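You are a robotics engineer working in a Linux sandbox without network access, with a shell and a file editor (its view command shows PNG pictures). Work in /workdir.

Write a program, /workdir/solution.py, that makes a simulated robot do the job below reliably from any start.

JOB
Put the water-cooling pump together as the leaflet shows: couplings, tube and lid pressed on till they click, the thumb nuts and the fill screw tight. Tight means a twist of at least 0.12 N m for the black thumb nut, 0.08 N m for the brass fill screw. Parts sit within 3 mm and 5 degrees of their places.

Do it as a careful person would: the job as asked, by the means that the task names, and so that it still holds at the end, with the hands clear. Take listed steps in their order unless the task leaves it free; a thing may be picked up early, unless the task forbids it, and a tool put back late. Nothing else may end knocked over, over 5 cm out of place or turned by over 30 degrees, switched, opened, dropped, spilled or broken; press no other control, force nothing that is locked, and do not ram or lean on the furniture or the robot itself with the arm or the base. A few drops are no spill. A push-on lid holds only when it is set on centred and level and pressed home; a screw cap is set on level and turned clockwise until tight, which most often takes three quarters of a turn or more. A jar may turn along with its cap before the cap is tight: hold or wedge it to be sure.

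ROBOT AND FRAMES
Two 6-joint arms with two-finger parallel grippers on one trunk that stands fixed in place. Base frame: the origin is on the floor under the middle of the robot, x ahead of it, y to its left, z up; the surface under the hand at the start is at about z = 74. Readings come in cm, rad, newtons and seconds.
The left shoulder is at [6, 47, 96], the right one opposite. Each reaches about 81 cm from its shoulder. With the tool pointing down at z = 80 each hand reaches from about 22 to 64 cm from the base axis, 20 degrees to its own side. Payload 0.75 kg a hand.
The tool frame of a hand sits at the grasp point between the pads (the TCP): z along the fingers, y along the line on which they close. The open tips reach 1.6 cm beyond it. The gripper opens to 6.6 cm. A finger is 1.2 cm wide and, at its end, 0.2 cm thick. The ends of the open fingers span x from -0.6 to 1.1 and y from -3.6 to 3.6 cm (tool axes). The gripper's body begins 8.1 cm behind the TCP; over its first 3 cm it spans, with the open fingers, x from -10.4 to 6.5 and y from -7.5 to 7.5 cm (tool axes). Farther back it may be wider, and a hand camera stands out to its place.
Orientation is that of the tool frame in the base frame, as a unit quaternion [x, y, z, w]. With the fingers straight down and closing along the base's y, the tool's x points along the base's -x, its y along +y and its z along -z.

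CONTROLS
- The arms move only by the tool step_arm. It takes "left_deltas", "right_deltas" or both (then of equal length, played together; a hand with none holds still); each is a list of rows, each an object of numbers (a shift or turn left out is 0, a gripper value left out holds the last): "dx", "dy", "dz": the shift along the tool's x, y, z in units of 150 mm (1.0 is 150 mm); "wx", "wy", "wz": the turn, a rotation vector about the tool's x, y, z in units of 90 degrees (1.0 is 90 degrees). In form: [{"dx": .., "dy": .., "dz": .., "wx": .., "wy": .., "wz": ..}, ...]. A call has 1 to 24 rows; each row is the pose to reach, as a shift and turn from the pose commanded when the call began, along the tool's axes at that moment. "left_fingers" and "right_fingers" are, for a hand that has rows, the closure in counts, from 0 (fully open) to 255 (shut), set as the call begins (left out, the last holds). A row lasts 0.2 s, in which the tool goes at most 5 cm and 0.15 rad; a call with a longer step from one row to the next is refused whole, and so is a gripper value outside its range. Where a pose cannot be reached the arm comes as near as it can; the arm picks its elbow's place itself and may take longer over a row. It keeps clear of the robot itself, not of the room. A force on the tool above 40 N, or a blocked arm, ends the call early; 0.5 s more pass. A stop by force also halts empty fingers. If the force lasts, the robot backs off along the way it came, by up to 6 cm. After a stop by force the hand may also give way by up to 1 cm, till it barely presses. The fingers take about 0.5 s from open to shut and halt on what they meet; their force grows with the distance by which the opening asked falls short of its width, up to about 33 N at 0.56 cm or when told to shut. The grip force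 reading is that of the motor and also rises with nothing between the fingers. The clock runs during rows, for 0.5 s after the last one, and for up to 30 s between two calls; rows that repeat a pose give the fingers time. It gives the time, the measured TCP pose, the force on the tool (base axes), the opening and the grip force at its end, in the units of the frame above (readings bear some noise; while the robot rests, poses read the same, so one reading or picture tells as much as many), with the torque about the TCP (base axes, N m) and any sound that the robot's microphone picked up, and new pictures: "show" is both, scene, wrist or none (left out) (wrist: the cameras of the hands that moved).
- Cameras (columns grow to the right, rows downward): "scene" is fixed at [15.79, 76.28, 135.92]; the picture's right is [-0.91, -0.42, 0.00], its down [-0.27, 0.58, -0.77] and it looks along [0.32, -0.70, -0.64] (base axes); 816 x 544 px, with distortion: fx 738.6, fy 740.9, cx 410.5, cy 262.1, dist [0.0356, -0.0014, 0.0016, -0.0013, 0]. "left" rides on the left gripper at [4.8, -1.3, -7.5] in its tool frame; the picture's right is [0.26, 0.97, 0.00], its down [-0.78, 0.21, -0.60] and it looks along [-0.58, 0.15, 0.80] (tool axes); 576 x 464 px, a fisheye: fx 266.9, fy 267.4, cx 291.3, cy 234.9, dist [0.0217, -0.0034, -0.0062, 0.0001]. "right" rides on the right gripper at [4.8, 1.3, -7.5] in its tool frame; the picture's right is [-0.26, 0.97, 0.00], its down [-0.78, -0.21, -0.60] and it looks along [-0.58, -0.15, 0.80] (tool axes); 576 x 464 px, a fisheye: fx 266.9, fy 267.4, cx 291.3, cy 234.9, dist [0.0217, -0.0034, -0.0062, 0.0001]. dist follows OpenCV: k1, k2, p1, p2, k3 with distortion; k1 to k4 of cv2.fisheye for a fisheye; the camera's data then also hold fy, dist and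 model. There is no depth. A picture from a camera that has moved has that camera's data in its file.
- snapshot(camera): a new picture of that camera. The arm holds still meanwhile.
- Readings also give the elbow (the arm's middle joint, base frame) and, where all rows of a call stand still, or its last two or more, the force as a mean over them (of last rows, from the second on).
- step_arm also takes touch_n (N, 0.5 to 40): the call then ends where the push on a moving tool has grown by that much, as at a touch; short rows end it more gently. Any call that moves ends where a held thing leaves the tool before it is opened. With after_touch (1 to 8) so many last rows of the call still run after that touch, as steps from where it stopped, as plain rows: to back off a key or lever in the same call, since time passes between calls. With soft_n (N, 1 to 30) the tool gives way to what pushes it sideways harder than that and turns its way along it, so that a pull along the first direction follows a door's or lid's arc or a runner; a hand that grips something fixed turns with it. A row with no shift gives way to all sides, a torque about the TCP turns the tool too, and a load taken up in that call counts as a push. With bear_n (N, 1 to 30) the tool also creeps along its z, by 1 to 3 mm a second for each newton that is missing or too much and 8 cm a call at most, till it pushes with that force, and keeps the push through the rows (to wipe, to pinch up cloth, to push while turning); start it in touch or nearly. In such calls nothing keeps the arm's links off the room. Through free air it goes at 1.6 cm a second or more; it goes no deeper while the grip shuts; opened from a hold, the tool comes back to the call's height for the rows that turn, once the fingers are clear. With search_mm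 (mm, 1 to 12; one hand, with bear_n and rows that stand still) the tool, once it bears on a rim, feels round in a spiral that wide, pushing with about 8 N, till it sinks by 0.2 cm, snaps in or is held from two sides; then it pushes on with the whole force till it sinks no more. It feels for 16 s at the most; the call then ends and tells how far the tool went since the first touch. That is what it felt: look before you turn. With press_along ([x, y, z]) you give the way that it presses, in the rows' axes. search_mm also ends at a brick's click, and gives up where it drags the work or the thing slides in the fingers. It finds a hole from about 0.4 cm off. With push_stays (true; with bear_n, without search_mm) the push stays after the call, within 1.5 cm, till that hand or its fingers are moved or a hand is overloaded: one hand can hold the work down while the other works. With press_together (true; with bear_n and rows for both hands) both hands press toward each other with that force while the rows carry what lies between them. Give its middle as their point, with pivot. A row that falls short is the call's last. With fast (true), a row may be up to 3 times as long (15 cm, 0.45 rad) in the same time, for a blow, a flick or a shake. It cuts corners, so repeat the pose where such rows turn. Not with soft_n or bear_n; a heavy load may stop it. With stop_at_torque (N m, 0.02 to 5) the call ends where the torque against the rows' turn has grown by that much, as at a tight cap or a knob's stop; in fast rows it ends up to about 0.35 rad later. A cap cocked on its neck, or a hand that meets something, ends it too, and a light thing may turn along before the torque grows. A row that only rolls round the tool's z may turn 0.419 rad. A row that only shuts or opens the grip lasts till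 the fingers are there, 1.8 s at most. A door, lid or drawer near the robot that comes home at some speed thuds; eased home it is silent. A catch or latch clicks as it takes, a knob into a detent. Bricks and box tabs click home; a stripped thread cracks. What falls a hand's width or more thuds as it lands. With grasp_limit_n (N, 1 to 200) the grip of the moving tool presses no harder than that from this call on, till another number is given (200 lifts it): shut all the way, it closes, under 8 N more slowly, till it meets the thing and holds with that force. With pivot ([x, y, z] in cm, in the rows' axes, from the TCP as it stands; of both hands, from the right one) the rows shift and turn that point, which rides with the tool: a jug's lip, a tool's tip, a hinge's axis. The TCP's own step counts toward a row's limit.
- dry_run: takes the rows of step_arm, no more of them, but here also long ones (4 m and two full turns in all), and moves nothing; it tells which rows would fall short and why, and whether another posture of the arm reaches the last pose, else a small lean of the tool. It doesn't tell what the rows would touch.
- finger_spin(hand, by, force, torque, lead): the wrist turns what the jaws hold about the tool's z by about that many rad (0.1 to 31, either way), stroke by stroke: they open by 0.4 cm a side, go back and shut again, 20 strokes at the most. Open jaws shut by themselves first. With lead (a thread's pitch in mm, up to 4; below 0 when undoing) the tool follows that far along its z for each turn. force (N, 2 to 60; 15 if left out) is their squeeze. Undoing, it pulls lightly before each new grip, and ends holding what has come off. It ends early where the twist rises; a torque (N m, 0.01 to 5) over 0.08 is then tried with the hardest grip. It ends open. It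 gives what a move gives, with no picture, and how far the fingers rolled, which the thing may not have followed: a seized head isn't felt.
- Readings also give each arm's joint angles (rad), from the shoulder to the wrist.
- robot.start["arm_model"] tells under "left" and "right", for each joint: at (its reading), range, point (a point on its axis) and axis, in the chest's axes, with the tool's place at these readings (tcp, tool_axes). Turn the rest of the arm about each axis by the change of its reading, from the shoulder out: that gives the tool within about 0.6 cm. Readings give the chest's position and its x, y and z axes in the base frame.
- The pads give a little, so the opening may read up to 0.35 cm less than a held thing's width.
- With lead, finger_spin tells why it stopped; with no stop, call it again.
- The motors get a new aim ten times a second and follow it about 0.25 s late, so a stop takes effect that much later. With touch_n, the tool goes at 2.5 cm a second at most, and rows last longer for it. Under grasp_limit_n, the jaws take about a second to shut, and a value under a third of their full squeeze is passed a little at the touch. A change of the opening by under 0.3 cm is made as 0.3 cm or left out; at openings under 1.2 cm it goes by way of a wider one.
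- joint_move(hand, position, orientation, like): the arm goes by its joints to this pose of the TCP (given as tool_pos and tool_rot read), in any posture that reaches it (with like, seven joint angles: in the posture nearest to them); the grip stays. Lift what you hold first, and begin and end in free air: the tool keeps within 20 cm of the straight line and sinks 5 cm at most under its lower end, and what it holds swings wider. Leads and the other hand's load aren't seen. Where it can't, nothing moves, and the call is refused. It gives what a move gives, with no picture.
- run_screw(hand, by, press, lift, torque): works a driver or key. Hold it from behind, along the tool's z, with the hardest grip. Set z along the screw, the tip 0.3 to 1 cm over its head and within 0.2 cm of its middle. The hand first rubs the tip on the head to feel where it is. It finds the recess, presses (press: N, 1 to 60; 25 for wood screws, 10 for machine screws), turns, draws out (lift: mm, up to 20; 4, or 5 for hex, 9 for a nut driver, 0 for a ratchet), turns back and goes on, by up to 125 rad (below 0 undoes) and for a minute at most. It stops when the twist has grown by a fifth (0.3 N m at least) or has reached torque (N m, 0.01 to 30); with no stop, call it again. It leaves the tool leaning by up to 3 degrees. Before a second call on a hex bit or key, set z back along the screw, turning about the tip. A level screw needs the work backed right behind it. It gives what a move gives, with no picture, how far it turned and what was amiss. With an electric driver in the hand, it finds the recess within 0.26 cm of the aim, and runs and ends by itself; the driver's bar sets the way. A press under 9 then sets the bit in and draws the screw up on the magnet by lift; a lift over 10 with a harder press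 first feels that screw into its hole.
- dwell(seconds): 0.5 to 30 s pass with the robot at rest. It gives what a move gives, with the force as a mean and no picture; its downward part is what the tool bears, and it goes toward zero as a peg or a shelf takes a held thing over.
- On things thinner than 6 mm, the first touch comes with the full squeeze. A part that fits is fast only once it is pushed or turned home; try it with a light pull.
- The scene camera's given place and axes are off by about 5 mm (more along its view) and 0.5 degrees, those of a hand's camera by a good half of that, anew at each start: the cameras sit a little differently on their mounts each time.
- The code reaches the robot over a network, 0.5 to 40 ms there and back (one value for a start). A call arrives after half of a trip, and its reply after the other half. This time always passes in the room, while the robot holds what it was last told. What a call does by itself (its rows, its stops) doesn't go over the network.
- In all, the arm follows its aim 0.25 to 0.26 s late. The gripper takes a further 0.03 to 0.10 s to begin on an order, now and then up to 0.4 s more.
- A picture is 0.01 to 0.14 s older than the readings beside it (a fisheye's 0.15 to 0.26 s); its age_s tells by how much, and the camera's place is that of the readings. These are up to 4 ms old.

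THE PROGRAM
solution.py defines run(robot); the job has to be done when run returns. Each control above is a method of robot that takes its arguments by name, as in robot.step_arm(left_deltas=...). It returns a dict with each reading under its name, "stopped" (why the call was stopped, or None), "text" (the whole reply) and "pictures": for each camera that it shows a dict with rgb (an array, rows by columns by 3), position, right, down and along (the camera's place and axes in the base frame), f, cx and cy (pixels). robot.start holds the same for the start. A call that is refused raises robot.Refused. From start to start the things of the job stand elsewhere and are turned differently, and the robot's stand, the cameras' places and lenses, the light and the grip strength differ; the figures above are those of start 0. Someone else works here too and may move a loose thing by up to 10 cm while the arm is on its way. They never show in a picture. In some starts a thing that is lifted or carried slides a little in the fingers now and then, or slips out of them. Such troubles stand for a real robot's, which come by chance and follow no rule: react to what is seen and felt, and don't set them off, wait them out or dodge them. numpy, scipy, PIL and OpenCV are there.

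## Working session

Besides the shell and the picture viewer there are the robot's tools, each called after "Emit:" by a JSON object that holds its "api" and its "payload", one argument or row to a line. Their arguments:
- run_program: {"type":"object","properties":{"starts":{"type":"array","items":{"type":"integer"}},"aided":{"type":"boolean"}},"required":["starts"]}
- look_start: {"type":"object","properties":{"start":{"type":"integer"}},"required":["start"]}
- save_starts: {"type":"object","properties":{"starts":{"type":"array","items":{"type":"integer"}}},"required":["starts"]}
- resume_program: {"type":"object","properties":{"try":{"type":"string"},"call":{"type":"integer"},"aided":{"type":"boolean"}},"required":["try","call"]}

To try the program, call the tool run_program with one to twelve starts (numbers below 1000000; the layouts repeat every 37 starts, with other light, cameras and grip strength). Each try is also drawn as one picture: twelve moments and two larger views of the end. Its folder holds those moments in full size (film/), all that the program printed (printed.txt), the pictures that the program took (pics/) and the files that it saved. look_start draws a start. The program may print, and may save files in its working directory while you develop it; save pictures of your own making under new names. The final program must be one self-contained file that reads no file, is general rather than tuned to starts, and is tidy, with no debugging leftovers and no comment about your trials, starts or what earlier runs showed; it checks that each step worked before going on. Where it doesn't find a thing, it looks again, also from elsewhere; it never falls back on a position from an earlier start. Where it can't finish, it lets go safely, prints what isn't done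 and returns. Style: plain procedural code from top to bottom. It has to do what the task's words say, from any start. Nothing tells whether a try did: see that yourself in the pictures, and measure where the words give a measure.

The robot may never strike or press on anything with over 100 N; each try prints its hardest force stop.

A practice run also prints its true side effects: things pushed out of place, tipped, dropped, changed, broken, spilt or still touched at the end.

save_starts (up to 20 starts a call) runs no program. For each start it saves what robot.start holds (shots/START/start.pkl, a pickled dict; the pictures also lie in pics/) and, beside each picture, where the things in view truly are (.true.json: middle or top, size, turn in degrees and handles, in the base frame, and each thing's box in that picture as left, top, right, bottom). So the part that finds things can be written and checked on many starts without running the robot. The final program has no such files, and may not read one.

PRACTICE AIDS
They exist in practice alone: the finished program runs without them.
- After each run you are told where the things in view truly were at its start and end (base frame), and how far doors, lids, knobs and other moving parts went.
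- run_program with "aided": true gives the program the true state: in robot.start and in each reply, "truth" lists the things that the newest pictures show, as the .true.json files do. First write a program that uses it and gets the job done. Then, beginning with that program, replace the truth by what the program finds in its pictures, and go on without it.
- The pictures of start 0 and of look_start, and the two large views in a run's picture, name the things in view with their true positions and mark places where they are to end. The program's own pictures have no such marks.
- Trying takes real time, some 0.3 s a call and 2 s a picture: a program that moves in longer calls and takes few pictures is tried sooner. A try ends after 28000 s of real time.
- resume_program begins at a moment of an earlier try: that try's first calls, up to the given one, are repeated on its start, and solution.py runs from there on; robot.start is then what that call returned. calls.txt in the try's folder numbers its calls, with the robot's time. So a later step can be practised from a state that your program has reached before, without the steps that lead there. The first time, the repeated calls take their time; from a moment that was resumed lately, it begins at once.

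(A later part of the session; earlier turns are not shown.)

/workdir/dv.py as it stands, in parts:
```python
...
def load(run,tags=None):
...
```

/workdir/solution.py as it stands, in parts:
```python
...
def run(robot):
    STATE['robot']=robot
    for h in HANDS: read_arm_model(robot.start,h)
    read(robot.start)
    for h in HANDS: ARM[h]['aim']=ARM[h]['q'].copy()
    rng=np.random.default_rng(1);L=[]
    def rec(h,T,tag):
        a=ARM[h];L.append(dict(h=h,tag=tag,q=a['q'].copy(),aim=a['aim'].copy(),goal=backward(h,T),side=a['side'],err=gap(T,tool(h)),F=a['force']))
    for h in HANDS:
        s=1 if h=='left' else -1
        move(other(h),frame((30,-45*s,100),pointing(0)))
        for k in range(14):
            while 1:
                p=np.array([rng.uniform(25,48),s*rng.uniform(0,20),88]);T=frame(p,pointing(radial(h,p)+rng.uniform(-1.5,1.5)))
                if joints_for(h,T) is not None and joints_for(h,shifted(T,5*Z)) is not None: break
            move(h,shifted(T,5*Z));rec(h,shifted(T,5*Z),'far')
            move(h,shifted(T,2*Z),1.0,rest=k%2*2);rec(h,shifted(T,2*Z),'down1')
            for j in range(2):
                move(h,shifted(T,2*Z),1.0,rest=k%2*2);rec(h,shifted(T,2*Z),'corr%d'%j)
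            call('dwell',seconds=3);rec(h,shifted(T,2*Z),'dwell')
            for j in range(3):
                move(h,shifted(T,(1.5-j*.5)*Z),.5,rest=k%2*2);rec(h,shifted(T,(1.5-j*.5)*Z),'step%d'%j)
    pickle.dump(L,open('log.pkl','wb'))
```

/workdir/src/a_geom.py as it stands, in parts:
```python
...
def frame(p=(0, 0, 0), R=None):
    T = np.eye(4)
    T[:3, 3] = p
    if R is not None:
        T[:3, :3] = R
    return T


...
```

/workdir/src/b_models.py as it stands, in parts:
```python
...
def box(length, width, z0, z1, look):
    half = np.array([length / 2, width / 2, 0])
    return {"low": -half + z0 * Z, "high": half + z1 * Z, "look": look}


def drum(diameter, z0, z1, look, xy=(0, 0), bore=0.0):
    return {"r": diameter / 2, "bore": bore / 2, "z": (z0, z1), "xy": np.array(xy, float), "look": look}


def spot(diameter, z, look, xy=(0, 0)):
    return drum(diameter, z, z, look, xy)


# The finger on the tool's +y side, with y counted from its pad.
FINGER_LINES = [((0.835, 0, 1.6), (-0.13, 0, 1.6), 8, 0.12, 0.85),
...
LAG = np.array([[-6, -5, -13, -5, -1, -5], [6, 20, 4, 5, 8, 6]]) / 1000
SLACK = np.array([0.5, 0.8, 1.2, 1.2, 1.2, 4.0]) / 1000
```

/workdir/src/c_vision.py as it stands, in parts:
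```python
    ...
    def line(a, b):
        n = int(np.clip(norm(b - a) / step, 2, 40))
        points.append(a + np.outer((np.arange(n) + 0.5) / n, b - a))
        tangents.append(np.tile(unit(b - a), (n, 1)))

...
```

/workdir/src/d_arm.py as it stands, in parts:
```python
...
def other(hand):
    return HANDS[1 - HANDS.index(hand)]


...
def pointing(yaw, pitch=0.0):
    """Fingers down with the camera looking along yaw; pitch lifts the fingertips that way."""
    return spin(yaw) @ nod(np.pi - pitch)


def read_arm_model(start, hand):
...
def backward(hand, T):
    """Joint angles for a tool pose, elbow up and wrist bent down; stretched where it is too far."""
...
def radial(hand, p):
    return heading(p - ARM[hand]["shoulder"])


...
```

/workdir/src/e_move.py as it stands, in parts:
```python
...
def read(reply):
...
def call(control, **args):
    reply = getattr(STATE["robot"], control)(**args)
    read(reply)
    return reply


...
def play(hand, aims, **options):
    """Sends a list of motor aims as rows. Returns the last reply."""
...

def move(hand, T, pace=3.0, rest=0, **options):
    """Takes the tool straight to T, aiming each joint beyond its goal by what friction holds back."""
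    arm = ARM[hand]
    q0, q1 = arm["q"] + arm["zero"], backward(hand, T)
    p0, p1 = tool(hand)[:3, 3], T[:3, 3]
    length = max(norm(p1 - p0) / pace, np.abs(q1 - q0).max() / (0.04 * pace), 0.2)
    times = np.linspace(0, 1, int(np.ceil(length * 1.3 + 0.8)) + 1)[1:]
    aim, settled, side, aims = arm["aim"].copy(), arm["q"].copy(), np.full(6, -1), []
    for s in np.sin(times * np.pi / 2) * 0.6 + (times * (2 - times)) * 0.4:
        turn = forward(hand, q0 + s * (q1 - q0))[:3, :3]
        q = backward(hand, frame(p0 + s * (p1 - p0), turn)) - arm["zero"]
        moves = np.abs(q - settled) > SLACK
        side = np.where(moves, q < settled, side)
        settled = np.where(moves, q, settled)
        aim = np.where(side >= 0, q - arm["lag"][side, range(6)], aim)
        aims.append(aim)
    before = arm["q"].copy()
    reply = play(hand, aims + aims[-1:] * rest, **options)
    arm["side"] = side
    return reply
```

Emit:
{"api": "run_program", "payload": {
  "starts": [7,39]
}}

```text
start 7: the program ran to its end; ended at 418 s after 227 calls; force stops 0; side effects: none; picture: runs/006_start7/film.png
truly, at the start (base frame, cm): pump body middle [38.3, 10.3, 77.4], turned 89.0 degrees; orange impeller middle [49.9, 17.0, 75.1], turned -111.0 degrees; red seal ring middle [30.0, 24.7, 75.5], turned -101.0 degrees; white pump top middle [46.2, 29.2, 75.6], turned -127.0 degrees; blue strainer middle [37.2, -2.6, 76.8], turned -43.0 degrees; black thumb nut middle [44.6, -4.9, 74.7], turned -29.0 degrees; black thumb nut middle [24.0, -20.9, 74.7], turned -111.0 degrees; black thumb nut middle [28.2, -22.2, 74.7], turned -148.0 degrees; black thumb nut middle [25.1, 5.6, 74.7], turned 46.0 degrees; chrome hose coupling middle [46.4, -10.1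, 74.9], turned -79.0 degrees; chrome hose coupling middle [49.8, 9.0, 74.9], turned 176.0 degrees; clear reservoir tube middle [25.2, -12.3, 76.3], turned 167.0 degrees; black reservoir lid middle [28.3, -28.5, 75.0], turned -119.0 degrees; brass fill screw middle [44.5, -17.4, 75.0], turned -13.0 degrees; fitting holder middle [36.6, -18.0, 74.7], turned -90.0 degrees; seal holder middle [30.0, 24.7, 74.9], turned -101.0 degrees
truly, at the end (base frame, cm): pump body middle [38.3, 10.3, 77.4], turned 89.0 degrees; orange impeller middle [49.9, 17.0, 75.1], turned -111.0 degrees; red seal ring middle [30.0, 24.7, 75.5], turned -101.0 degrees; white pump top middle [46.2, 29.2, 75.6], turned -127.0 degrees; blue strainer middle [37.2, -2.6, 76.8], turned -43.0 degrees; black thumb nut middle [44.6, -4.9, 74.7], turned -29.0 degrees; black thumb nut middle [24.0, -20.9, 74.7], turned -111.0 degrees; black thumb nut middle [28.2, -22.2, 74.7], turned -148.0 degrees; black thumb nut middle [25.1, 5.6, 74.7], turned 46.0 degrees; chrome hose coupling middle [46.4, -10.1, 74.9], turned -79.0 degrees; chrome hose coupling middle [49.8, 9.0, 74.9], turned 176.0 degrees; clear reservoir tube middle [25.2, -12.3, 76.3], turned 167.0 degrees; black reservoir lid middle [28.3, -28.5, 75.0], turned -119.0 degrees; brass fill screw middle [44.5, -17.4, 75.0], turned -13.0 degrees; fitting holder middle [36.6, -18.0, 74.7], turned -90.0 degrees; seal holder middle [30.0, 24.7, 74.9], turned -101.0 degrees

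start 39: the program ran to its end; ended at 417 s after 227 calls; force stops 0; side effects: none; picture: runs/006_start39/film.png
truly, at the start (base frame, cm): pump body middle [39.1, 3.4, 77.4], turned 175.0 degrees; orange impeller middle [22.3, 27.4, 75.1], turned 52.0 degrees; red seal ring middle [31.0, 24.8, 75.5], turned -78.0 degrees; white pump top middle [49.0, 24.3, 75.6], turned -60.0 degrees; blue strainer middle [44.8, -19.2, 76.8], turned -177.0 degrees; black thumb nut middle [24.0, -1.1, 74.7], turned 118.0 degrees; black thumb nut middle [38.2, -10.5, 74.7], turned 9.0 degrees; black thumb nut middle [19.7, -9.6, 74.7], turned -157.0 degrees; black thumb nut middle [36.6, 17.4, 74.7], turned -79.0 degrees; chrome hose coupling middle [47.1, 12.8, 74.9], turned 130.0 degrees; chrome hose coupling middle [22.4, 4.5, 74.9], turned -120.0 degrees; clear reservoir tube middle [24.0, 11.9, 76.3], turned -53.0 degrees; black reservoir lid middle [50.3, -13.9, 75.0], turned -80.0 degrees; brass fill screw middle [37.5, -5.9, 75.0], turned 89.0 degrees; fitting holder middle [31.6, -18.0, 74.7], turned -90.0 degrees; seal holder middle [31.0, 24.8, 74.9], turned -78.0 degrees
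truly, at the end (base frame, cm): pump body middle [39.1, 3.4, 77.4], turned 175.0 degrees; orange impeller middle [22.3, 27.4, 75.1], turned 52.0 degrees; red seal ring middle [31.0, 24.8, 75.5], turned -78.0 degrees; white pump top middle [49.0, 24.3, 75.6], turned -60.0 degrees; blue strainer middle [44.8, -19.2, 76.8], turned -177.0 degrees; black thumb nut middle [24.0, -1.1, 74.7], turned 118.0 degrees; black thumb nut middle [38.2, -10.5, 74.7], turned 9.0 degrees; black thumb nut middle [19.7, -9.6, 74.7], turned -157.0 degrees; black thumb nut middle [36.6, 17.4, 74.7], turned -79.0 degrees; chrome hose coupling middle [47.1, 12.8, 74.9], turned 130.0 degrees; chrome hose coupling middle [22.4, 4.5, 74.9], turned -120.0 degrees; clear reservoir tube middle [24.0, 11.9, 76.3], turned -53.0 degrees; black reservoir lid middle [50.3, -13.9, 75.0], turned -80.0 degrees; brass fill screw middle [37.5, -5.9, 75.0], turned 89.0 degrees; fitting holder middle [31.6, -18.0, 74.7], turned -90.0 degrees; seal holder middle [31.0, 24.8, 74.9], turned -78.0 degrees
```

```bash
cd /workdir && cat > an16.py <<'E'
from dv import *
np.set_printoptions(precision=1)
for r in sys.argv[1:]:
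    L=pickle.load(open(f'runs/{r}/log.pkl','rb'))
    for tag in dict.fromkeys(l['tag'] for l in L):
        S=[l for l in L if l['tag']==tag]
        for par in (0,1):
            E=np.array([l['err'] for l in S[par::2]]);Q=np.array([l['q']-l['goal'] for l in S[par::2]])*1e3
            print(r,tag,par,'xy rms/max',np.array([np.sqrt((E[:,:2]**2).sum(1).mean()),np.hypot(*E[:,:2].T).max()])*10,'z',np.array([E[:,2].mean(),E[:,2].std()])*10,'q mean',Q.mean(0),'std',Q.std(0))
for l in L[8:32]: print(l['tag'].ljust(6),(l['q']-l['goal'])*1e3,(l['q']-l['aim'])*1e3,l['side'],l['err'][:3]*10,l['F'])
E
OPENBLAS_NUM_THREADS=1 python3 an16.py 006_start7 006_start39
```

```text
006_start7 far 0 xy rms/max [1.8 2.8] z [0.2 1.7] q mean [-0.  -2.3  2.1 -1.7 -0.8 -3.3] std [1.8 6.6 6.9 4.9 4.7 3.2]
006_start7 far 1 xy rms/max [1.9 3.3] z [-0.3  1.2] q mean [ 0.9 -0.7  1.1  3.1  0.6 -1.4] std [ 2.4  6.8 10.3  4.3  6.3  3. ]
006_start7 down1 0 xy rms/max [1.2 2.6] z [-0.5  1. ] q mean [ 1.2 -1.7  4.1 -1.3 -6.2 -0.4] std [1.3 3.3 3.7 3.6 3.3 2.6]
006_start7 down1 1 xy rms/max [1.1 2.2] z [-1.1  1.2] q mean [-0.6  2.3 -0.8  2.  -2.7 -2. ] std [1.6 5.4 7.7 2.8 6.4 3.1]
006_start7 corr0 0 xy rms/max [1.2 2. ] z [-1.1  1.2] q mean [ 0.   1.1  1.8  0.1  0.1 -1.4] std [1.3 3.3 4.  3.8 3.8 3.2]
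006_start7 corr0 1 xy rms/max [1.3 2.1] z [-1.6  1.3] q mean [ 0.5  2.   1.6 -0.4 -0.5 -1.2] std [1.7 4.2 4.6 3.7 3.5 2.9]
006_start7 corr1 0 xy rms/max [1.1 1.9] z [-0.9  1.4] q mean [-0.   0.6  1.7 -0.3 -1.  -0.3] std [0.9 3.4 4.1 2.4 3.4 3.2]
006_start7 corr1 1 xy rms/max [1.3 2.5] z [-0.1  1.7] q mean [-0.4  0.6 -1.4  2.5  1.6 -0.1] std [1.3 5.2 5.8 2.5 5.9 2.5]
006_start7 dwell 0 xy rms/max [1.1 2.3] z [-0.5  1.5] q mean [-0.8  0.2  1.   0.9 -0.9 -0.9] std [1.1 2.8 4.4 3.1 4.3 2.6]
006_start7 dwell 1 xy rms/max [1.5 2.7] z [0.6 1.7] q mean [-0.4 -0.3 -2.2  2.6  1.1 -0.2] std [1.7 5.  6.2 2.9 5.7 3.1]
006_start7 step0 0 xy rms/max [1.  2.4] z [0. 1.] q mean [ 0.7 -3.1  4.7 -0.4 -7.   1.3] std [1.4 2.7 2.9 3.8 4.  3.1]
006_start7 step0 1 xy rms/max [1.3 2.3] z [-0.9  1.2] q mean [-0.1  0.7  1.5  0.9 -4.7 -0.4] std [2.  4.3 7.  2.4 5.3 3.1]
006_start7 step1 0 xy rms/max [1.5 3.4] z [-0.2  1.3] q mean [-0.1 -2.   3.7  0.9 -7.8  0.9] std [2.1 2.8 3.  4.3 4.2 3. ]
006_start7 step1 1 xy rms/max [1.1 1.6] z [-0.3  1. ] q mean [-0.1 -0.4  1.3  0.8 -5.1  1.2] std [1.1 3.2 3.9 3.1 3.9 2.5]
006_start7 step2 0 xy rms/max [1.4 2.7] z [-0.4  0.8] q mean [ 0.8 -0.3  1.7 -1.3 -3.7  0.7] std [1.2 2.8 3.6 3.7 5.5 2.7]
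006_start7 step2 1 xy rms/max [1.5 2.9] z [-0.7  1.5] q mean [-0.   0.7  1.   0.9 -4.8  1.5] std [1.8 3.2 6.8 3.4 4.9 1.9]
006_start39 far 0 xy rms/max [1.6 2.6] z [-0.2  1.9] q mean [ 0.6 -2.3  3.5 -0.9 -1.5 -1.2] std [2.1 5.2 2.6 4.7 3.8 4.2]
006_start39 far 1 xy rms/max [1.8 3.8] z [-1.   1.1] q mean [-1.1  0.3  2.2  1.5  0.7  0. ] std [2.1 6.  9.  4.4 6.1 3.2]
006_start39 down1 0 xy rms/max [1.1 2.1] z [-0.5  1. ] q mean [-1.3 -0.3  1.5  1.5 -3.8 -2.2] std [1.3 4.1 4.9 3.2 4.4 3.4]
006_start39 down1 1 xy rms/max [1.1 1.7] z [-1.4  1.1] q mean [-0.1  2.   1.   1.8 -3.1 -1.3] std [1.5 5.2 6.6 3.8 4.1 4.1]
006_start39 corr0 0 xy rms/max [1.7 2.9] z [-1.4  1.2] q mean [ 0.   1.1  2.6  0.4  1.3 -0.5] std [1.1 4.1 4.  2.7 4.1 3.1]
006_start39 corr0 1 xy rms/max [1.4 2.5] z [-1.5  1.5] q mean [ 0.2  2.2  0.9  2.4  0.  -0.9] std [1.  5.  5.7 3.1 3.2 2.1]
006_start39 corr1 0 xy rms/max [1.3 2.4] z [-0.8  1.3] q mean [-0.5  0.5  1.6 -0.2 -0.6  0.4] std [1.8 4.  3.6 3.1 5.3 2.4]
006_start39 corr1 1 xy rms/max [1.3 1.8] z [-1.1  1.4] q mean [-0.4  2.3 -0.8  1.7  0.3 -0.2] std [1.7 5.3 7.  3.6 6.5 2.4]
006_start39 dwell 0 xy rms/max [1.3 2.3] z [-0.   1.4] q mean [-0.  -0.5  0.6 -1.1 -0.8  1.2] std [1.8 3.6 2.4 3.3 5.  2.7]
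006_start39 dwell 1 xy rms/max [1.3 2.1] z [-0.6  1.6] q mean [-0.2  1.1 -0.6  1.3 -0.7 -0.3] std [1.8 4.4 5.9 3.7 5.6 2.7]
006_start39 step0 0 xy rms/max [1.1 1.9] z [-0.2  1. ] q mean [ 0.2 -1.4  2.7  0.8 -5.3  1.8] std [1.7 3.6 5.2 2.4 4.3 3. ]
006_start39 step0 1 xy rms/max [1.3 2.1] z [-0.9  1. ] q mean [ 0.1  0.9  1.2  2.4 -3.1  1. ] std [2.1 4.9 8.5 4.  5.7 4. ]
006_start39 step1 0 xy rms/max [1.2 2.2] z [-0.   1.5] q mean [-0.3 -1.   1.3  1.  -5.2  0. ] std [1.6 4.4 3.8 4.  4.6 2.6]
006_start39 step1 1 xy rms/max [1.4 2.6] z [-1.1  1.6] q mean [-1.2  2.1 -0.3  3.7 -2.9 -0.3] std [1.5 4.4 9.2 3.9 5.6 2.4]
006_start39 step2 0 xy rms/max [1.8 4.6] z [0.2 1.6] q mean [-0.3 -1.9  1.7  0.5 -5.6 -1.6] std [1.3 4.4 5.  2.9 5.2 3.2]
006_start39 step2 1 xy rms/max [1.3 3. ] z [-0.2  0.7] q mean [ 0.1  0.2  0.1  2.1 -3.6 -0.6] std [2.2 3.4 5.5 2.9 4.  3.5]
far    [ -1.   13.9 -22.1   5.3  11.7   0.1] [  5.    8.9 -18.1   0.3  10.7   6.1] [ 1  0  1 -1  0  1] [ 0.7 -0.1 -1.5] [-13.1  13.9  -3.2]
down1  [ -0.7  15.9 -17.3  -3.6   6.6  -0.6] [ -6.7  35.9 -30.3   1.4  14.6   5.4] [ 0  1  0  1  1 -1] [-0.1 -1.5 -4. ] [ 18.2 -17.6   1.5]
corr0  [ -0.1  14.6 -13.5  -1.1   2.7   0.1] [ -6.1  34.6 -26.5  -6.1  10.7   6.1] [ 0  1  0  0  1 -1] [ 0.6 -1.  -4.4] [ 7.8 -7.3 -2. ]
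corr1  [  0.5  17.4 -19.9  -1.6   8.2   0.7] [ -5.5  37.4 -32.9  -6.6  16.2   6.7] [-1  1  0 -1  1 -1] [ 0.7 -0.8 -4.1] [ 6.4 -7.3 -2. ]
dwell  [  1.2  13.7 -15.1  -1.1   5.2  -1.4] [ -4.8  33.7 -28.1  -6.1  13.2   4.6] [-1  1  0 -1  1 -1] [ 1.  -0.4 -3.4] [ 5.7 -7.2 -1.1]
step0  [ -0.1  16.7 -26.1   1.9  10.   -4.3] [  5.9  36.7 -39.1  -3.1  18.    1.7] [ 1  1  0 -1  1 -1] [ 1.6 -1.2 -1.8] [ 15.8 -15.4   0.8]
step1  [ -0.5  14.7 -31.9  -5.8  15.6  -4.8] [  5.5  34.7 -44.9  -0.8  23.6  -9.8] [-1  1  0  1  1  0] [ 0.5 -2.6  1.1] [ 12.7 -12.5   0.4]
step2  [ -0.7   9.9 -14.4   1.9   5.    5.7] [ -6.7  29.9 -27.4  -3.1  13.    0.7] [0 1 0 0 1 0] [ 0.8 -0.9 -1.4] [ 13.3 -15.5   0.6]
far    [ 0.6  7.5  0.1 -6.3 -4.1 -0.4] [  6.6  27.5 -12.9  -1.3   3.9   5.6] [1 1 0 1 1 1] [-0.3 -1.  -4.1] [ 14.8 -15.3   0.6]
down1  [-0.6  8.5 -4.7  4.5  0.8 -5.1] [  5.4   3.5 -17.7  -0.5   8.8   0.9] [ 1  0  0  0  1 -1] [ 0.7  0.1 -3.2] [ 3.3 -1.6  4.1]
corr0  [-0.8  8.6 -1.5 -3.7  4.5  0.3] [ -6.8  28.6 -14.5   1.3  12.5  -4.7] [ 0  1  0  1 -1  0] [-1.6 -0.  -4.2] [ 6.  -6.  -2.4]
corr1  [ 0.1  9.7 -4.5 -0.1  8.3  2.6] [ -5.9  29.7 -17.5  -5.1  16.3  -2.4] [ 0  1  0  0  1 -1] [-0.8  0.9 -3.9] [-1.  -0.6 -4.3]
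dwell  [ 1.2  7.8 -4.5 -1.   7.4  1.9] [ -4.8  27.8 -17.5  -6.   15.4  -3.1] [ 0  1  0  0  1 -1] [-0.3  1.  -2.9] [ 1.3 -1.2 -3.5]
step0  [-0.   3.6 -7.3  1.8  0.1  2.2] [  6.   23.6 -20.3  -3.2   8.1  -2.8] [ 1  1  0 -1  1 -1] [ 1.3 -0.8  0.2] [ 12.8 -11.7   1.1]
step1  [-0.6 -0.3 -5.4 -4.5  1.3  2.6] [  5.4  23.3 -18.4   0.5   9.3  -2.4] [-1 -1  0  1  1 -1] [-0.1 -1.6  1.8] [ 11.9 -11.9  -0.2]
step2  [-0.7  6.2 -5.7  0.9  2.2  1.6] [ -6.7   1.2 -18.7  -4.1  10.2  -3.4] [ 0  0  0  0  1 -1] [ 0.2 -0.5 -1.7] [ 1.1 -2.8  3.6]
far    [ -0.5  -8.6   8.9   7.1 -10.3  -1.8] [ 5.5 11.4 -4.1  2.1 -2.3  4.2] [ 1  1  0 -1  1  1] [0.7 1.  0.8] [ 5.3 -8.1 -0.2]
down1  [ 0.3  1.2  4.8 -1.2 -4.3 -3.8] [-5.7 -3.8 -8.2  3.8  3.7  2.2] [ 0  0  0  1  1 -1] [-0.5  0.7 -1.7] [-0.2  0.2  3. ]
corr0  [ 2.6 -6.   2.9  4.4  0.9 -4.2] [-3.4 14.   6.9 -0.6 -0.1  1.8] [-1  1  1  0  0 -1] [1.1 1.6 1.5] [-0.4  0.2 -5.9]
corr1  [-0.7 -4.2  4.9  1.2 -2.3 -6. ] [  5.3  -9.2   8.9   6.2  -3.3 -11. ] [ 1  0  1  1 -1  0] [-0.5  0.8  0.3] [-3.6  6.7  0.5]
dwell  [-1.4 -3.3  2.8  1.2 -1.2 -4.9] [ 4.6 -8.3  6.8  6.2 -2.2 -9.9] [ 1  0  1  1 -1  0] [-0.5  0.3  0.5] [-3.6  5.7  0. ]
step0  [ 0.9 -1.9  2.8 -1.9 -1.9  0.8] [ -5.1  -6.9 -10.2   3.1   6.1  -4.2] [0 0 0 1 1 0] [-0.2  0.4  0. ] [-0.5 -1.7  3. ]
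step1  [-0.  -2.1  3.5  4.5 -3.7 -0.7] [ 6.  -7.1 -9.5 -0.5  4.3 -5.7] [ 1  0  0  0  1 -1] [ 0.5  0.7 -0.1] [ 0.7 -0.8  4.9]
step2  [-1.  -4.   6.6  3.8 -7.7 -1.4] [ 5.  -9.  -6.4  8.8  0.3 -6.4] [-1  0  0  1  1 -1] [-0.   0.6 -0.2] [1.7 0.3 3.8]
```

```bash
cd /workdir && python3 - <<'E'
s=open('src/e_move.py').read()
s=s.replace('''    before = arm["q"].copy()
    reply = play(hand, aims + aims[-1:] * rest, **options)
    arm["side"] = side
    return reply
''','''    reply = play(hand, aims + aims[-1:] * rest, **options)
    arm["side"] = side
    if free and not reply["stopped"]:
        idle = np.clip(arm["aim"], arm["q"] - LAG[1], arm["q"] - LAG[0])
        arm["aim"] = np.where(side >= 0, arm["q"] - LAG[side, range(6)], idle)
    return reply
''').replace('def move(hand, T, pace=3.0, rest=0, **options):','def move(hand, T, pace=3.0, rest=0, free=True, **options):').replace('arm["lag"][side, range(6)]','LAG[side, range(6)]')
open('src/e_move.py','w').write(s)
s=open('src/b_models.py').read()
s=s.replace('SLACK = np.array([0.5, 0.8, 1.2, 1.2, 1.2, 4.0]) / 1000','SLACK = np.array([0.9, 1.2, 1.8, 1.8, 1.8, 4.0]) / 1000')
s=s.replace('''# The finger on the tool's +y''','''STUDS = [(6.1, 1.9), (-6.1, -1.9), (6.1, -1.9), (-6.1, 1.9)]
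PORTS = [(3.0, 1.5), (3.0, -1.5)]
WELL = (-1.8, 0.0)
SHAPES = {
    "body": [box(15.92, 8.7, 0.52, 0.53, "steel"), box(14, 5.6, 0.53, 4.05, "black"),
             drum(4.13, 4.05, 4.48, "bright", WELL, 3.53)] + [drum(0.45, 4.05, 6.9, "chrome", xy) for xy in STUDS],
    "top": [box(14, 5.6, 0, 2.19, "white"), drum(3.77, 2.19, 3.2, "white", WELL), spot(1.67, 3.201, "pit", WELL),
            drum(3.9, 2.39, 2.67, "red", WELL)] + [spot(0.62, 2.191, "hole", xy) for xy in STUDS]
           + [spot(1.08, 2.191, "pit", xy) for xy in PORTS],
    "impeller": [drum(2.79, 0, 1.35, "black"), drum(3.43, 1.35, 2.33, "orange"), spot(1.14, 2.331, "brown")],
    "ring": [drum(4.93, 0, 0.37, "red", bore=4.18)],
    "nut": [drum(1.58, 0, 1.39, "black")],
    "coupling": [drum(0.93, 0, 0.81, "chrome"), drum(1.76, 0.81, 2.01, "chrome"), drum(1.08, 2.01, 3.5, "chrome")],
    "strainer": [drum(1.6, 0, 1.28, "blue"), drum(1.55, 1.28, 4.98, "mesh"), drum(1.6, 4.98, 5.55, "blue")],
    "tube": [drum(4.85, 0, 1.25, "black", bore=3.8), drum(4.3, 1.25, 9.0, "clear", bore=3.8)],
    "lid": [drum(3.7, 0, 0.87, "black", bore=1.32), drum(4.89, 0.87, 2.15, "black", bore=1.32)],
    "screw": [drum(1.2, 0, 0.76, "brass"), drum(2.13, 0.76, 2.0, "brass")],
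    "seal holder": [box(6.8, 6.8, 0, 0.4, "pink"), box(1.6, 6.8, 0.4, 1.28, "pink"), drum(1.6, 1.28, 1.8, "pink")],
    "fitting holder": [box(19, 4, 0, 0.36, "pink")] + [
        drum(outer, 0.36, 1.31, "pink", (x, 0), inner)
        for x, outer, inner in ((-7.27, 1.92, 1.05), (-2.42, 1.92, 1.09), (2.43, 2.54, 1.72), (7.27, 2.13, 1.29))],
}

# The finger on the tool's +y''')
open('src/b_models.py','w').write(s)
E
sed -i 's/range(14)/range(8)/' solution.py; grep -n "top\|ports\|1.08" an13.py | head
```

```text
17:'top':(lambda p:[box(14,p['W'],0,p['H'],'white'),drum(p['d'],p['H'],3.2,'white',(p['cx'],0)),drum(p['d']+.04,p['r0'],p['r1'],'red',(p['cx'],0)),spot(p['hd'],3.201,'pit',(p['cx'],0))]+[spot(p['sd'],p['H']+.001,'black',(a*p['sx'],b*p['sy'])) for a in(1,-1) for b in(1,-1)]+[spot(p['pd'],p['H']+.001,'pit',(p['px'],b*p['py'])) for b in(1,-1)],dict(W=5.6,H=2.2,d=3.6,cx=-1.8,r0=2.5,r1=2.7,hd=1.6,sd=.6,sx=6.1,sy=1.9,pd=1.0,px=3.0,py=1.4),24,0),
```

Emit:
{"api": "run_program", "payload": {
  "starts": [7],
  "aided": true
}}

```text
start 7: the program ran to its end; ended at 240 s after 130 calls; force stops 0; side effects: none; picture: runs/007_start7/film.png
truly, at the start (base frame, cm): pump body middle [38.3, 10.3, 77.4], turned 89.0 degrees; orange impeller middle [49.9, 17.0, 75.1], turned -111.0 degrees; red seal ring middle [30.0, 24.7, 75.5], turned -101.0 degrees; white pump top middle [46.2, 29.2, 75.6], turned -127.0 degrees; blue strainer middle [37.2, -2.6, 76.8], turned -43.0 degrees; black thumb nut middle [44.6, -4.9, 74.7], turned -29.0 degrees; black thumb nut middle [24.0, -20.9, 74.7], turned -111.0 degrees; black thumb nut middle [28.2, -22.2, 74.7], turned -148.0 degrees; black thumb nut middle [25.1, 5.6, 74.7], turned 46.0 degrees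; chrome hose coupling middle [46.4, -10.1, 74.9], turned -79.0 degrees; chrome hose coupling middle [49.8, 9.0, 74.9], turned 176.0 degrees; clear reservoir tube middle [25.2, -12.3, 76.3], turned 167.0 degrees; black reservoir lid middle [28.3, -28.5, 75.0], turned -119.0 degrees; brass fill screw middle [44.5, -17.4, 75.0], turned -13.0 degrees; fitting holder middle [36.6, -18.0, 74.7], turned -90.0 degrees; seal holder middle [30.0, 24.7, 74.9], turned -101.0 degrees
truly, at the end (base frame, cm): pump body middle [38.3, 10.3, 77.4], turned 89.0 degrees; orange impeller middle [49.9, 17.0, 75.1], turned -111.0 degrees; red seal ring middle [30.0, 24.7, 75.5], turned -101.0 degrees; white pump top middle [46.2, 29.2, 75.6], turned -127.0 degrees; blue strainer middle [37.2, -2.6, 76.8], turned -43.0 degrees; black thumb nut middle [44.6, -4.9, 74.7], turned -29.0 degrees; black thumb nut middle [24.0, -20.9, 74.7], turned -111.0 degrees; black thumb nut middle [28.2, -22.2, 74.7], turned -148.0 degrees; black thumb nut middle [25.1, 5.6, 74.7], turned 46.0 degrees; chrome hose coupling middle [46.4, -10.1, 74.9], turned -79.0 degrees; chrome hose coupling middle [49.8, 9.0, 74.9], turned 176.0 degrees; clear reservoir tube middle [25.2, -12.3, 76.3], turned 167.0 degrees; black reservoir lid middle [28.3, -28.5, 75.0], turned -119.0 degrees; brass fill screw middle [44.5, -17.4, 75.0], turned -13.0 degrees; fitting holder middle [36.6, -18.0, 74.7], turned -90.0 degrees; seal holder middle [30.0, 24.7, 74.9], turned -101.0 degrees
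```

```bash
cd /workdir && OPENBLAS_NUM_THREADS=1 python3 an16.py 007_start7 | head -16
```

```text
007_start7 far 0 xy rms/max [2.3 3.3] z [-0.5  3.3] q mean [ 1.   3.1 -4.4 -6.5  5.2  2.5] std [ 1.9 10.1  9.   7.3  9.3  4.6]
007_start7 far 1 xy rms/max [2.6 4.6] z [-0.2  1.6] q mean [ 0.6  1.3 -3.5  2.5  6.4 -0.6] std [ 1.7 12.4 18.8  5.5 13.3  2.8]
007_start7 down1 0 xy rms/max [2.5 3.6] z [-0.1  1.3] q mean [ 0.2  1.2 -1.3  5.  -2.4 -0.3] std [2.1 4.8 7.9 5.7 8.4 5.6]
007_start7 down1 1 xy rms/max [3. 5.] z [0. 1.] q mean [-0.8  3.2 -5.3 -2.3 -2.  -1.9] std [3.6 3.6 7.2 5.3 6.3 3.8]
007_start7 corr0 0 xy rms/max [2.  3.5] z [0.3 1.4] q mean [-0.2 -2.   1.9 -5.8  1.   1.3] std [2.6 4.2 4.7 3.4 6.6 4.8]
007_start7 corr0 1 xy rms/max [2.1 4.1] z [0.2 1.5] q mean [ 0.6 -3.   4.2  1.   1.2 -1.8] std [3.1 5.4 9.3 5.3 9.8 2.5]
007_start7 corr1 0 xy rms/max [2.5 4.5] z [-0.  2.] q mean [ 0.7  2.  -2.8  5.3  0.6  3. ] std [3.  3.5 4.9 2.9 7.2 3.6]
007_start7 corr1 1 xy rms/max [1.8 2.6] z [-0.3  1.3] q mean [-1.2  0.6  0.7 -3.5 -0.3 -1.2] std [2.7 4.1 5.2 4.6 6.2 3.8]
007_start7 dwell 0 xy rms/max [2.8 5.1] z [0.3 2.3] q mean [ 0.1  1.9 -3.5  6.5 -0.   2.3] std [3.9 4.1 5.3 3.2 7.3 3.3]
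007_start7 dwell 1 xy rms/max [1.8 2.8] z [-0.1  1.6] q mean [-1.1  1.4 -0.9 -3.2  0.8 -1. ] std [3.4 5.5 8.1 5.1 8.  3.5]
007_start7 step0 0 xy rms/max [2.5 3.8] z [0.2 1.1] q mean [-1.1  0.6 -1.6 -5.8 -1.7 -0.1] std [3.2 3.3 3.6 4.1 4.2 4.5]
007_start7 step0 1 xy rms/max [2.  3.4] z [0. 1.] q mean [ 0.4 -0.1  0.3  3.6 -3.1  1.3] std [2.8 2.1 4.5 4.  4.  2.4]
007_start7 step1 0 xy rms/max [1.9 3.4] z [-1.6  1.1] q mean [ 1.4  0.   5.8  3.5 -4.5  0.5] std [2.8 1.7 5.8 5.  6.7 3.1]
007_start7 step1 1 xy rms/max [2.2 4.2] z [-0.5  1.5] q mean [-0.9 -0.4  2.  -1.5  0.   0.1] std [2.9 3.4 4.1 4.4 4.4 4.5]
007_start7 step2 0 xy rms/max [1.5 2.3] z [0.8 1.5] q mean [-1.7 -0.2 -2.2 -1.7  2.5 -0.5] std [2.1 3.2 5.7 3.5 6.4 2.5]
007_start7 step2 1 xy rms/max [2.4 5.2] z [-0.5  0.7] q mean [ 0.6  1.1  0.1  0.4 -1.3  0.3] std [2.6 3.3 7.2 5.7 4.6 2.8]
```

```bash
cd /workdir && cat > an17.py <<'E'
from dv import *
np.set_printoptions(precision=1)
L=pickle.load(open('runs/006_start39/log.pkl','rb'))+pickle.load(open('runs/006_start7/log.pkl','rb'))
for j in (0,3,5):
  print('joint',j)
  for k in range(4,14):
    print(' '.join(f"[{(b['aim'][j]-a['aim'][j])*1e3:5.1f} {(b['q'][j]-a['q'][j])*1e3:5.1f} e{(b['q'][j]-b['aim'][j])*1e3:5.1f}]" for a,b in zip(L[8*k:8*k+7],L[8*k+1:8*k+8])))
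E
OPENBLAS_NUM_THREADS=1 python3 an17.py
```

```text
joint 0
[  0.0   1.2 e -4.9] [-12.0  -0.4 e  6.6] [ -0.0  -0.0 e  6.6] [  0.0  -0.2 e  6.4] [  0.0   0.3 e  6.7] [  0.0  -2.0 e  4.7] [ 12.0   0.2 e -7.1]
[  0.0  -2.3 e  5.8] [  0.0  -1.2 e  4.5] [ 12.0   0.5 e -6.9] [  0.0   0.7 e -6.2] [  0.0   0.3 e -5.9] [  0.0   0.1 e -5.8] [  0.0   0.4 e -5.4]
[ 12.0   0.2 e -7.3] [  0.0   1.8 e -5.5] [  0.0  -0.8 e -6.3] [  0.0   0.7 e -5.6] [  0.0   0.7 e -4.9] [-12.0  -1.0 e  6.1] [  0.0  -1.1 e  5.0]
[  0.0   0.5 e -5.5] [  0.0   0.5 e -5.1] [-12.0  -0.2 e  6.7] [  0.0  -0.8 e  5.9] [  0.0  -0.8 e  5.1] [ 12.0   0.3 e -6.5] [  0.0  -0.3 e -6.8]
[  0.0   0.1 e -5.9] [  0.0  -0.2 e -6.1] [  0.0   0.7 e -5.4] [  0.0   0.5 e -4.9] [-12.0  -0.3 e  6.8] [  0.0  -0.3 e  6.5] [  0.0  -0.1 e  6.4]
[  0.0  -1.6 e  4.4] [ 12.0   1.5 e -6.0] [  0.0  -0.5 e -6.5] [  0.0   0.7 e -5.8] [  0.0   0.2 e -5.6] [  0.0   0.6 e -5.0] [-12.0  -2.7 e  4.2]
[  0.0   1.8 e -6.3] [  0.0  -0.3 e -6.6] [  0.0   1.5 e -5.0] [  0.0  -0.2 e -5.2] [-12.0  -1.2 e  5.6] [  0.0  -0.7 e  4.9] [ 12.0  -0.2 e -7.3]
[ -0.0   2.4 e -6.3] [ -0.0   0.4 e -5.9] [  0.0   0.1 e -5.8] [  0.0   0.1 e -5.8] [  0.0   0.9 e -4.9] [-12.0  -1.4 e  5.8] [  0.0  -0.4 e  5.4]
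[  0.0  -2.9 e  3.9] [ 12.0   0.5 e -7.7] [  0.0   0.1 e -7.6] [  0.0   0.7 e -6.9] [  0.0   0.7 e -6.2] [  0.0   1.2 e -5.0] [-12.0  -0.9 e  6.1]
[-12.0  -2.1 e  4.9] [ 12.0   1.1 e -6.0] [  0.0   0.3 e -5.7] [  0.0   1.5 e -4.2] [-12.0   0.2 e  8.0] [  0.0  -2.3 e  5.7] [  0.0  -4.1 e  1.7]
joint 3
[ 10.0   2.4 e -6.6] [ -0.0   5.1 e -1.5] [-10.0  -6.7 e  1.8] [  0.0  -1.6 e  0.2] [ 10.0   6.7 e -3.1] [-10.0  -1.3 e  5.6] [  0.0  -4.8 e  0.8]
[-10.0  -4.5 e  4.3] [  0.0  -0.2 e  4.1] [ -0.0  -0.0 e  4.1] [  0.0  -0.5 e  3.6] [ 10.0   6.6 e  0.2] [-10.0  -2.8 e  7.5] [ -0.0  -4.4 e  3.1]
[-10.0  -6.3 e  6.7] [ -0.0  -2.4 e  4.3] [  0.0   1.7 e  6.0] [  0.0   0.4 e  6.3] [ -0.0  -4.0 e  2.4] [ 10.0  10.1 e  2.4] [-10.0  -8.4 e  4.0]
[ 10.0   2.4 e -5.8] [ -0.0   3.1 e -2.7] [-10.0  -5.4 e  1.9] [  0.0  -0.0 e  1.9] [ 10.0   3.4 e -4.7] [ -0.0   3.8 e -0.9] [-10.0  -4.4 e  4.7]
[ 10.0   8.7 e -6.1] [  0.0   2.5 e -3.6] [-10.0  -5.7 e  0.8] [  0.0  -3.8 e -3.0] [ 10.0   4.2 e -8.8] [ -0.0  -0.0 e -8.8] [  0.0  -0.0 e -8.8]
[-10.0  -4.5 e  7.0] [  0.0  -4.5 e  2.5] [ 10.0  10.3 e  2.8] [  0.0  -0.0 e  2.8] [-10.0  -9.1 e  3.7] [ 10.0  11.9 e  5.7] [-10.0  -7.4 e  8.3]
[ 10.0   3.7 e -3.8] [-10.0  -0.0 e  6.2] [ -0.0  -2.8 e  3.5] [  0.0   1.2 e  4.7] [  0.0  -2.9 e  1.8] [ 10.0   9.2 e  1.0] [-10.0  -4.8 e  6.3]
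[ 10.0   4.2 e -8.5] [  0.0   3.5 e -5.0] [ -0.0   0.5 e -4.5] [  0.0   1.3 e -3.3] [-10.0  -4.6 e  2.1] [ 10.0   1.7 e -6.1] [ -0.0   0.6 e -5.5]
[-10.0  -0.6 e 11.1] [ -0.0  -4.1 e  7.0] [  0.0  -0.0 e  7.0] [  0.0  -0.0 e  7.0] [  0.0  -1.9 e  5.1] [  0.0   0.0 e  5.1] [  0.0   1.0 e  6.1]
[ 10.0   9.1 e  0.9] [-10.0  -4.7 e  6.1] [ -0.0  -4.2 e  1.9] [  0.0  -1.1 e  0.8] [ 10.0   4.7 e -4.5] [ -0.0   5.5 e  0.9] [-10.0   0.1 e 11.0]
joint 5
[  0.0   0.5 e -4.5] [  0.0   0.1 e -4.4] [ -0.0   2.9 e -1.4] [  0.0   0.5 e -0.9] [-11.0   0.1 e 10.2] [  0.0  -7.1 e  3.1] [ -0.0   2.5 e  5.6]
[ -0.0  -3.4 e  6.0] [  0.0  -2.4 e  3.6] [  0.0  -1.1 e  2.5] [  0.0   0.8 e  3.3] [  0.0  -1.0 e  2.3] [ -0.0   0.7 e  3.0] [  0.0  -1.5 e  1.5]
[  0.0  -4.7 e  1.3] [ 11.0   2.6 e -7.1] [  0.0   2.9 e -4.2] [  0.0   0.6 e -3.6] [  0.0   4.0 e  0.4] [-11.0  -6.4 e  5.0] [  0.0  -4.4 e  0.6]
[  0.0  -8.4 e  0.5] [ 11.0   3.2 e -7.3] [  0.0   4.3 e -3.0] [  0.0   1.2 e -1.9] [  0.0  -0.2 e -2.0] [  0.0   0.7 e -1.3] [  0.0  -0.5 e -1.8]
[ -0.0   1.0 e -3.1] [  0.0   1.2 e -1.9] [  0.0  -0.1 e -2.0] [  0.0   3.2 e  1.2] [-11.0  -5.0 e  7.2] [ -0.0  -0.2 e  7.0] [  0.0  -2.0 e  5.0]
[  0.0  -3.3 e  1.8] [ 11.0   4.6 e -4.6] [  0.0  -0.8 e -5.4] [  0.0  -1.2 e -6.6] [  0.0   4.5 e -2.1] [  0.0   1.1 e -1.0] [-11.0 -10.8 e -0.8]
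[ -0.0   4.0 e -2.0] [  0.0   1.6 e -0.4] [-11.0  -6.3 e  4.3] [  0.0  -2.9 e  1.4] [ 11.0   5.6 e -4.0] [  0.0   0.2 e -3.7] [  0.0   0.0 e -3.7]
[  0.0  -1.9 e  3.6] [ -0.0  -2.5 e  1.1] [ 11.0   1.9 e -8.0] [  0.0  -2.2 e-10.2] [  0.0  10.4 e  0.2] [-11.0  -3.8 e  7.4] [  0.0  -0.6 e  6.8]
[  0.0  -0.4 e -5.9] [ -0.0   3.9 e -2.0] [  0.0   0.1 e -1.9] [  0.0   0.7 e -1.2] [  0.0  -1.3 e -2.5] [  0.0  -3.3 e -5.8] [  0.0  -1.4 e -7.1]
[  0.0 -14.0 e -1.9] [ 11.0   5.2 e -7.6] [  0.0   6.2 e -1.4] [  0.0  -0.0 e -1.4] [  0.0   2.1 e  0.7] [-11.0  -6.9 e  4.8] [  0.0  -4.2 e  0.6]
```

```bash
cd /workdir && cat > solution.py <<'E'
import sys; sys.path.insert(0,'/workdir')
from dv import *
def run(robot):
    STATE['robot']=robot
    for h in HANDS: read_arm_model(robot.start,h)
    read(robot.start)
    for h in HANDS: ARM[h]['aim']=ARM[h]['q'].copy()
    rng=np.random.default_rng(1);L=[];h='left';a=ARM[h]
    def rec(r,tag): L.append(dict(tag=tag,t=r['t'],q=a['q'].copy(),aim=a['aim'].copy(),j=np.array(r[h+'_joint angles'])[JOINTS]*a['signs'],F=a['force'],k=k,pos=r[h+'_tool_pos']))
    k=0
    move(other(h),frame((30,-45,100),pointing(0)),free=False)
    for k,p in enumerate([(35,20,86),(36,3,86)]):
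        p=np.array(p,float);T=frame(p,pointing(radial(h,p)))
        rec(move(h,T,free=False),'go');q0=backward(h,T)
        for i in range(30):
            aim=q0+rng.uniform(-1,1,6)*np.array([16,24,20,14,14,14])/1e3 if i%3 else q0-LAG.mean(0)
            rec(play(h,[aim]),'step')
            rec(call('dwell',seconds=1),'d1')
            if i%2: rec(call('dwell',seconds=4),'d4')
    pickle.dump(L,open('log.pkl','wb'))
E
```

```text
(no output)
```

Emit:
{"api": "run_program", "payload": {
  "starts": [7],
  "aided": true
}}

```text
start 7: the program ran to its end; ended at 280 s after 153 calls; force stops 0; side effects: none; picture: runs/008_start7/film.png
truly, at the start (base frame, cm): pump body middle [38.3, 10.3, 77.4], turned 89.0 degrees; orange impeller middle [49.9, 17.0, 75.1], turned -111.0 degrees; red seal ring middle [30.0, 24.7, 75.5], turned -101.0 degrees; white pump top middle [46.2, 29.2, 75.6], turned -127.0 degrees; blue strainer middle [37.2, -2.6, 76.8], turned -43.0 degrees; black thumb nut middle [44.6, -4.9, 74.7], turned -29.0 degrees; black thumb nut middle [24.0, -20.9, 74.7], turned -111.0 degrees; black thumb nut middle [28.2, -22.2, 74.7], turned -148.0 degrees; black thumb nut middle [25.1, 5.6, 74.7], turned 46.0 degrees; chrome hose coupling middle [46.4, -10.1, 74.9], turned -79.0 degrees; chrome hose coupling middle [49.8, 9.0, 74.9], turned 176.0 degrees; clear reservoir tube middle [25.2, -12.3, 76.3], turned 167.0 degrees; black reservoir lid middle [28.3, -28.5, 75.0], turned -119.0 degrees; brass fill screw middle [44.5, -17.4, 75.0], turned -13.0 degrees; fitting holder middle [36.6, -18.0, 74.7], turned -90.0 degrees; seal holder middle [30.0, 24.7, 74.9], turned -101.0 degrees
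truly, at the end (base frame, cm): pump body middle [38.3, 10.3, 77.4], turned 89.0 degrees; orange impeller middle [49.9, 17.0, 75.1], turned -111.0 degrees; red seal ring middle [30.0, 24.7, 75.5], turned -101.0 degrees; white pump top middle [46.2, 29.2, 75.6], turned -127.0 degrees; blue strainer middle [37.2, -2.6, 76.8], turned -43.0 degrees; black thumb nut middle [44.6, -4.9, 74.7], turned -29.0 degrees; black thumb nut middle [24.0, -20.9, 74.7], turned -111.0 degrees; black thumb nut middle [28.2, -22.2, 74.7], turned -148.0 degrees; black thumb nut middle [25.1, 5.6, 74.7], turned 46.0 degrees; chrome hose coupling middle [46.4, -10.1, 74.9], turned -79.0 degrees; chrome hose coupling middle [49.8, 9.0, 74.9], turned 176.0 degrees; clear reservoir tube middle [25.2, -12.3, 76.3], turned 167.0 degrees; black reservoir lid middle [28.3, -28.5, 75.0], turned -119.0 degrees; brass fill screw middle [44.5, -17.4, 75.0], turned -13.0 degrees; seal holder middle [30.0, 24.7, 74.9], turned -101.0 degrees; fitting holder middle [36.6, -18.0, 74.7], turned -90.0 degrees
```

```bash
cd /workdir && cat > an18.py <<'E'
from dv import *
np.set_printoptions(precision=1)
L=pickle.load(open('runs/008_start7/log.pkl','rb'))
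W=330;im=np.full((W*3,W*6,3),255,np.uint8)
for j in range(6):
  for r,tag in enumerate(('step','d1','d4')):
    o=np.array([j*W+W//2,r*W+W//2]);s=4.5
    for v in range(-30,31,10):
        cv2.line(im,tuple((o+[v*s,-W//2+5]).astype(int)),tuple((o+[v*s,W//2-5]).astype(int)),(220,220,220) if v else (0,0,0));cv2.line(im,tuple((o+[-W//2+5,v*s]).astype(int)),tuple((o+[W//2-5,v*s]).astype(int)),(220,220,220) if v else (0,0,0))
    for a,b in zip(L,L[1:]):
        if b['tag']==tag:
            x=(a['q'][j]-b['aim'][j])*1e3;y=(b['q'][j]-b['aim'][j])*1e3
            cv2.circle(im,tuple((o+[x*s,-y*s]).astype(int)),2,(255,0,0) if b['k'] else (0,0,255),-1)
cv2.imwrite('v/a.png',im)
d=np.array([l['q']-l['j'] for l in L])*1e3;print(d.mean(0),d.std(0))
for l in L[1:16]: print(l['tag'],l['t'],(l['q']-l['aim'])*1e3,(l['j']-l['aim'])*1e3,l['pos'])
E
OPENBLAS_NUM_THREADS=1 python3 an18.py
```

```text
[-0.1  1.  -0.7 -0.2 -1.4 -0.7] [0.7 1.  1.4 1.  1.4 1.3]
step 7.0 [ 0.1  1.8  3.4 -2.7 -3.9  2.2] [-0.1  0.   4.8 -2.  -1.9  2.5] [34.91, 20.03, 86.03]
d1 8.6 [ 0.1  2.2  2.8 -2.7 -3.7  2.1] [-0.1  0.   4.8 -2.  -2.9  2.5] [34.92, 20.02, 86.03]
step 9.3 [ -0.5 -10.   10.5  -6.3  -4.9   2.1] [ -0.5 -12.1   9.5  -5.6  -1.2   4.1] [35.23, 19.92, 85.63]
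d1 10.8 [-0.4 -8.8  8.2 -6.3 -3.8  2.3] [ -0.5 -10.1   7.5  -5.6  -1.2   4.1] [35.27, 19.89, 85.64]
d4 15.3 [-0.1 -7.4  3.9 -6.3 -0.9  2.6] [ -0.5 -10.1   5.5  -5.6  -1.2   2.1] [35.34, 19.84, 85.69]
step 16.1 [-6.1 13.2 -8.   0.7 -5.4 -1.2] [-5.6 12.9 -8.7  1.2 -3.5 -1.1] [35.05, 19.91, 85.8]
d1 17.6 [-4.3 11.2 -5.2 -6.9 -6.5  1.2] [-4.6 10.9 -6.7 -5.8 -3.5  0.9] [34.97, 19.91, 85.81]
step 18.3 [ 4.7 13.9 -7.9 -9.9 -0.6 -0.8] [  5.9  12.   -7.2 -10.    0.1   2.5] [35.12, 19.92, 85.83]
d1 19.9 [ 5.4 12.4 -5.9 -9.  -2.9  2.1] [ 4.9 10.  -4.2 -9.  -2.9  2.5] [35.14, 19.96, 85.84]
d4 24.4 [ 4.9 11.2 -3.6 -9.  -4.1  1.6] [ 4.9  9.  -2.2 -9.  -2.9  2.5] [35.09, 19.98, 85.83]
step 25.1 [ 7.6 -8.8  9.1 -6.9 -0.8  2.5] [ 8.3 -9.3 10.2 -7.7 -0.2  4.7] [35.06, 19.88, 85.77]
d1 26.6 [ 7.8 -9.6 10.5 -7.4 -5.8  2.9] [ 8.3 -9.3 10.2 -7.7 -2.2  4.7] [35.1, 19.84, 85.77]
step 27.4 [ 7.2 15.  -8.9 -2.4 -2.8 -2.8] [ 7.4 13.9 -9.7 -2.9  1.  -1.5] [34.83, 19.84, 85.83]
d1 28.9 [ 6.8 14.2 -7.6 -2.4 -3.2 -0.6] [ 7.4 12.9 -7.7 -2.9  1.   0.5] [34.8, 19.85, 85.83]
d4 33.4 [ 5.2 13.5 -8.5 -1.   0.9 -3. ] [ 5.4 10.9 -5.7 -2.9  1.   0.5] [34.74, 19.85, 85.88]
```

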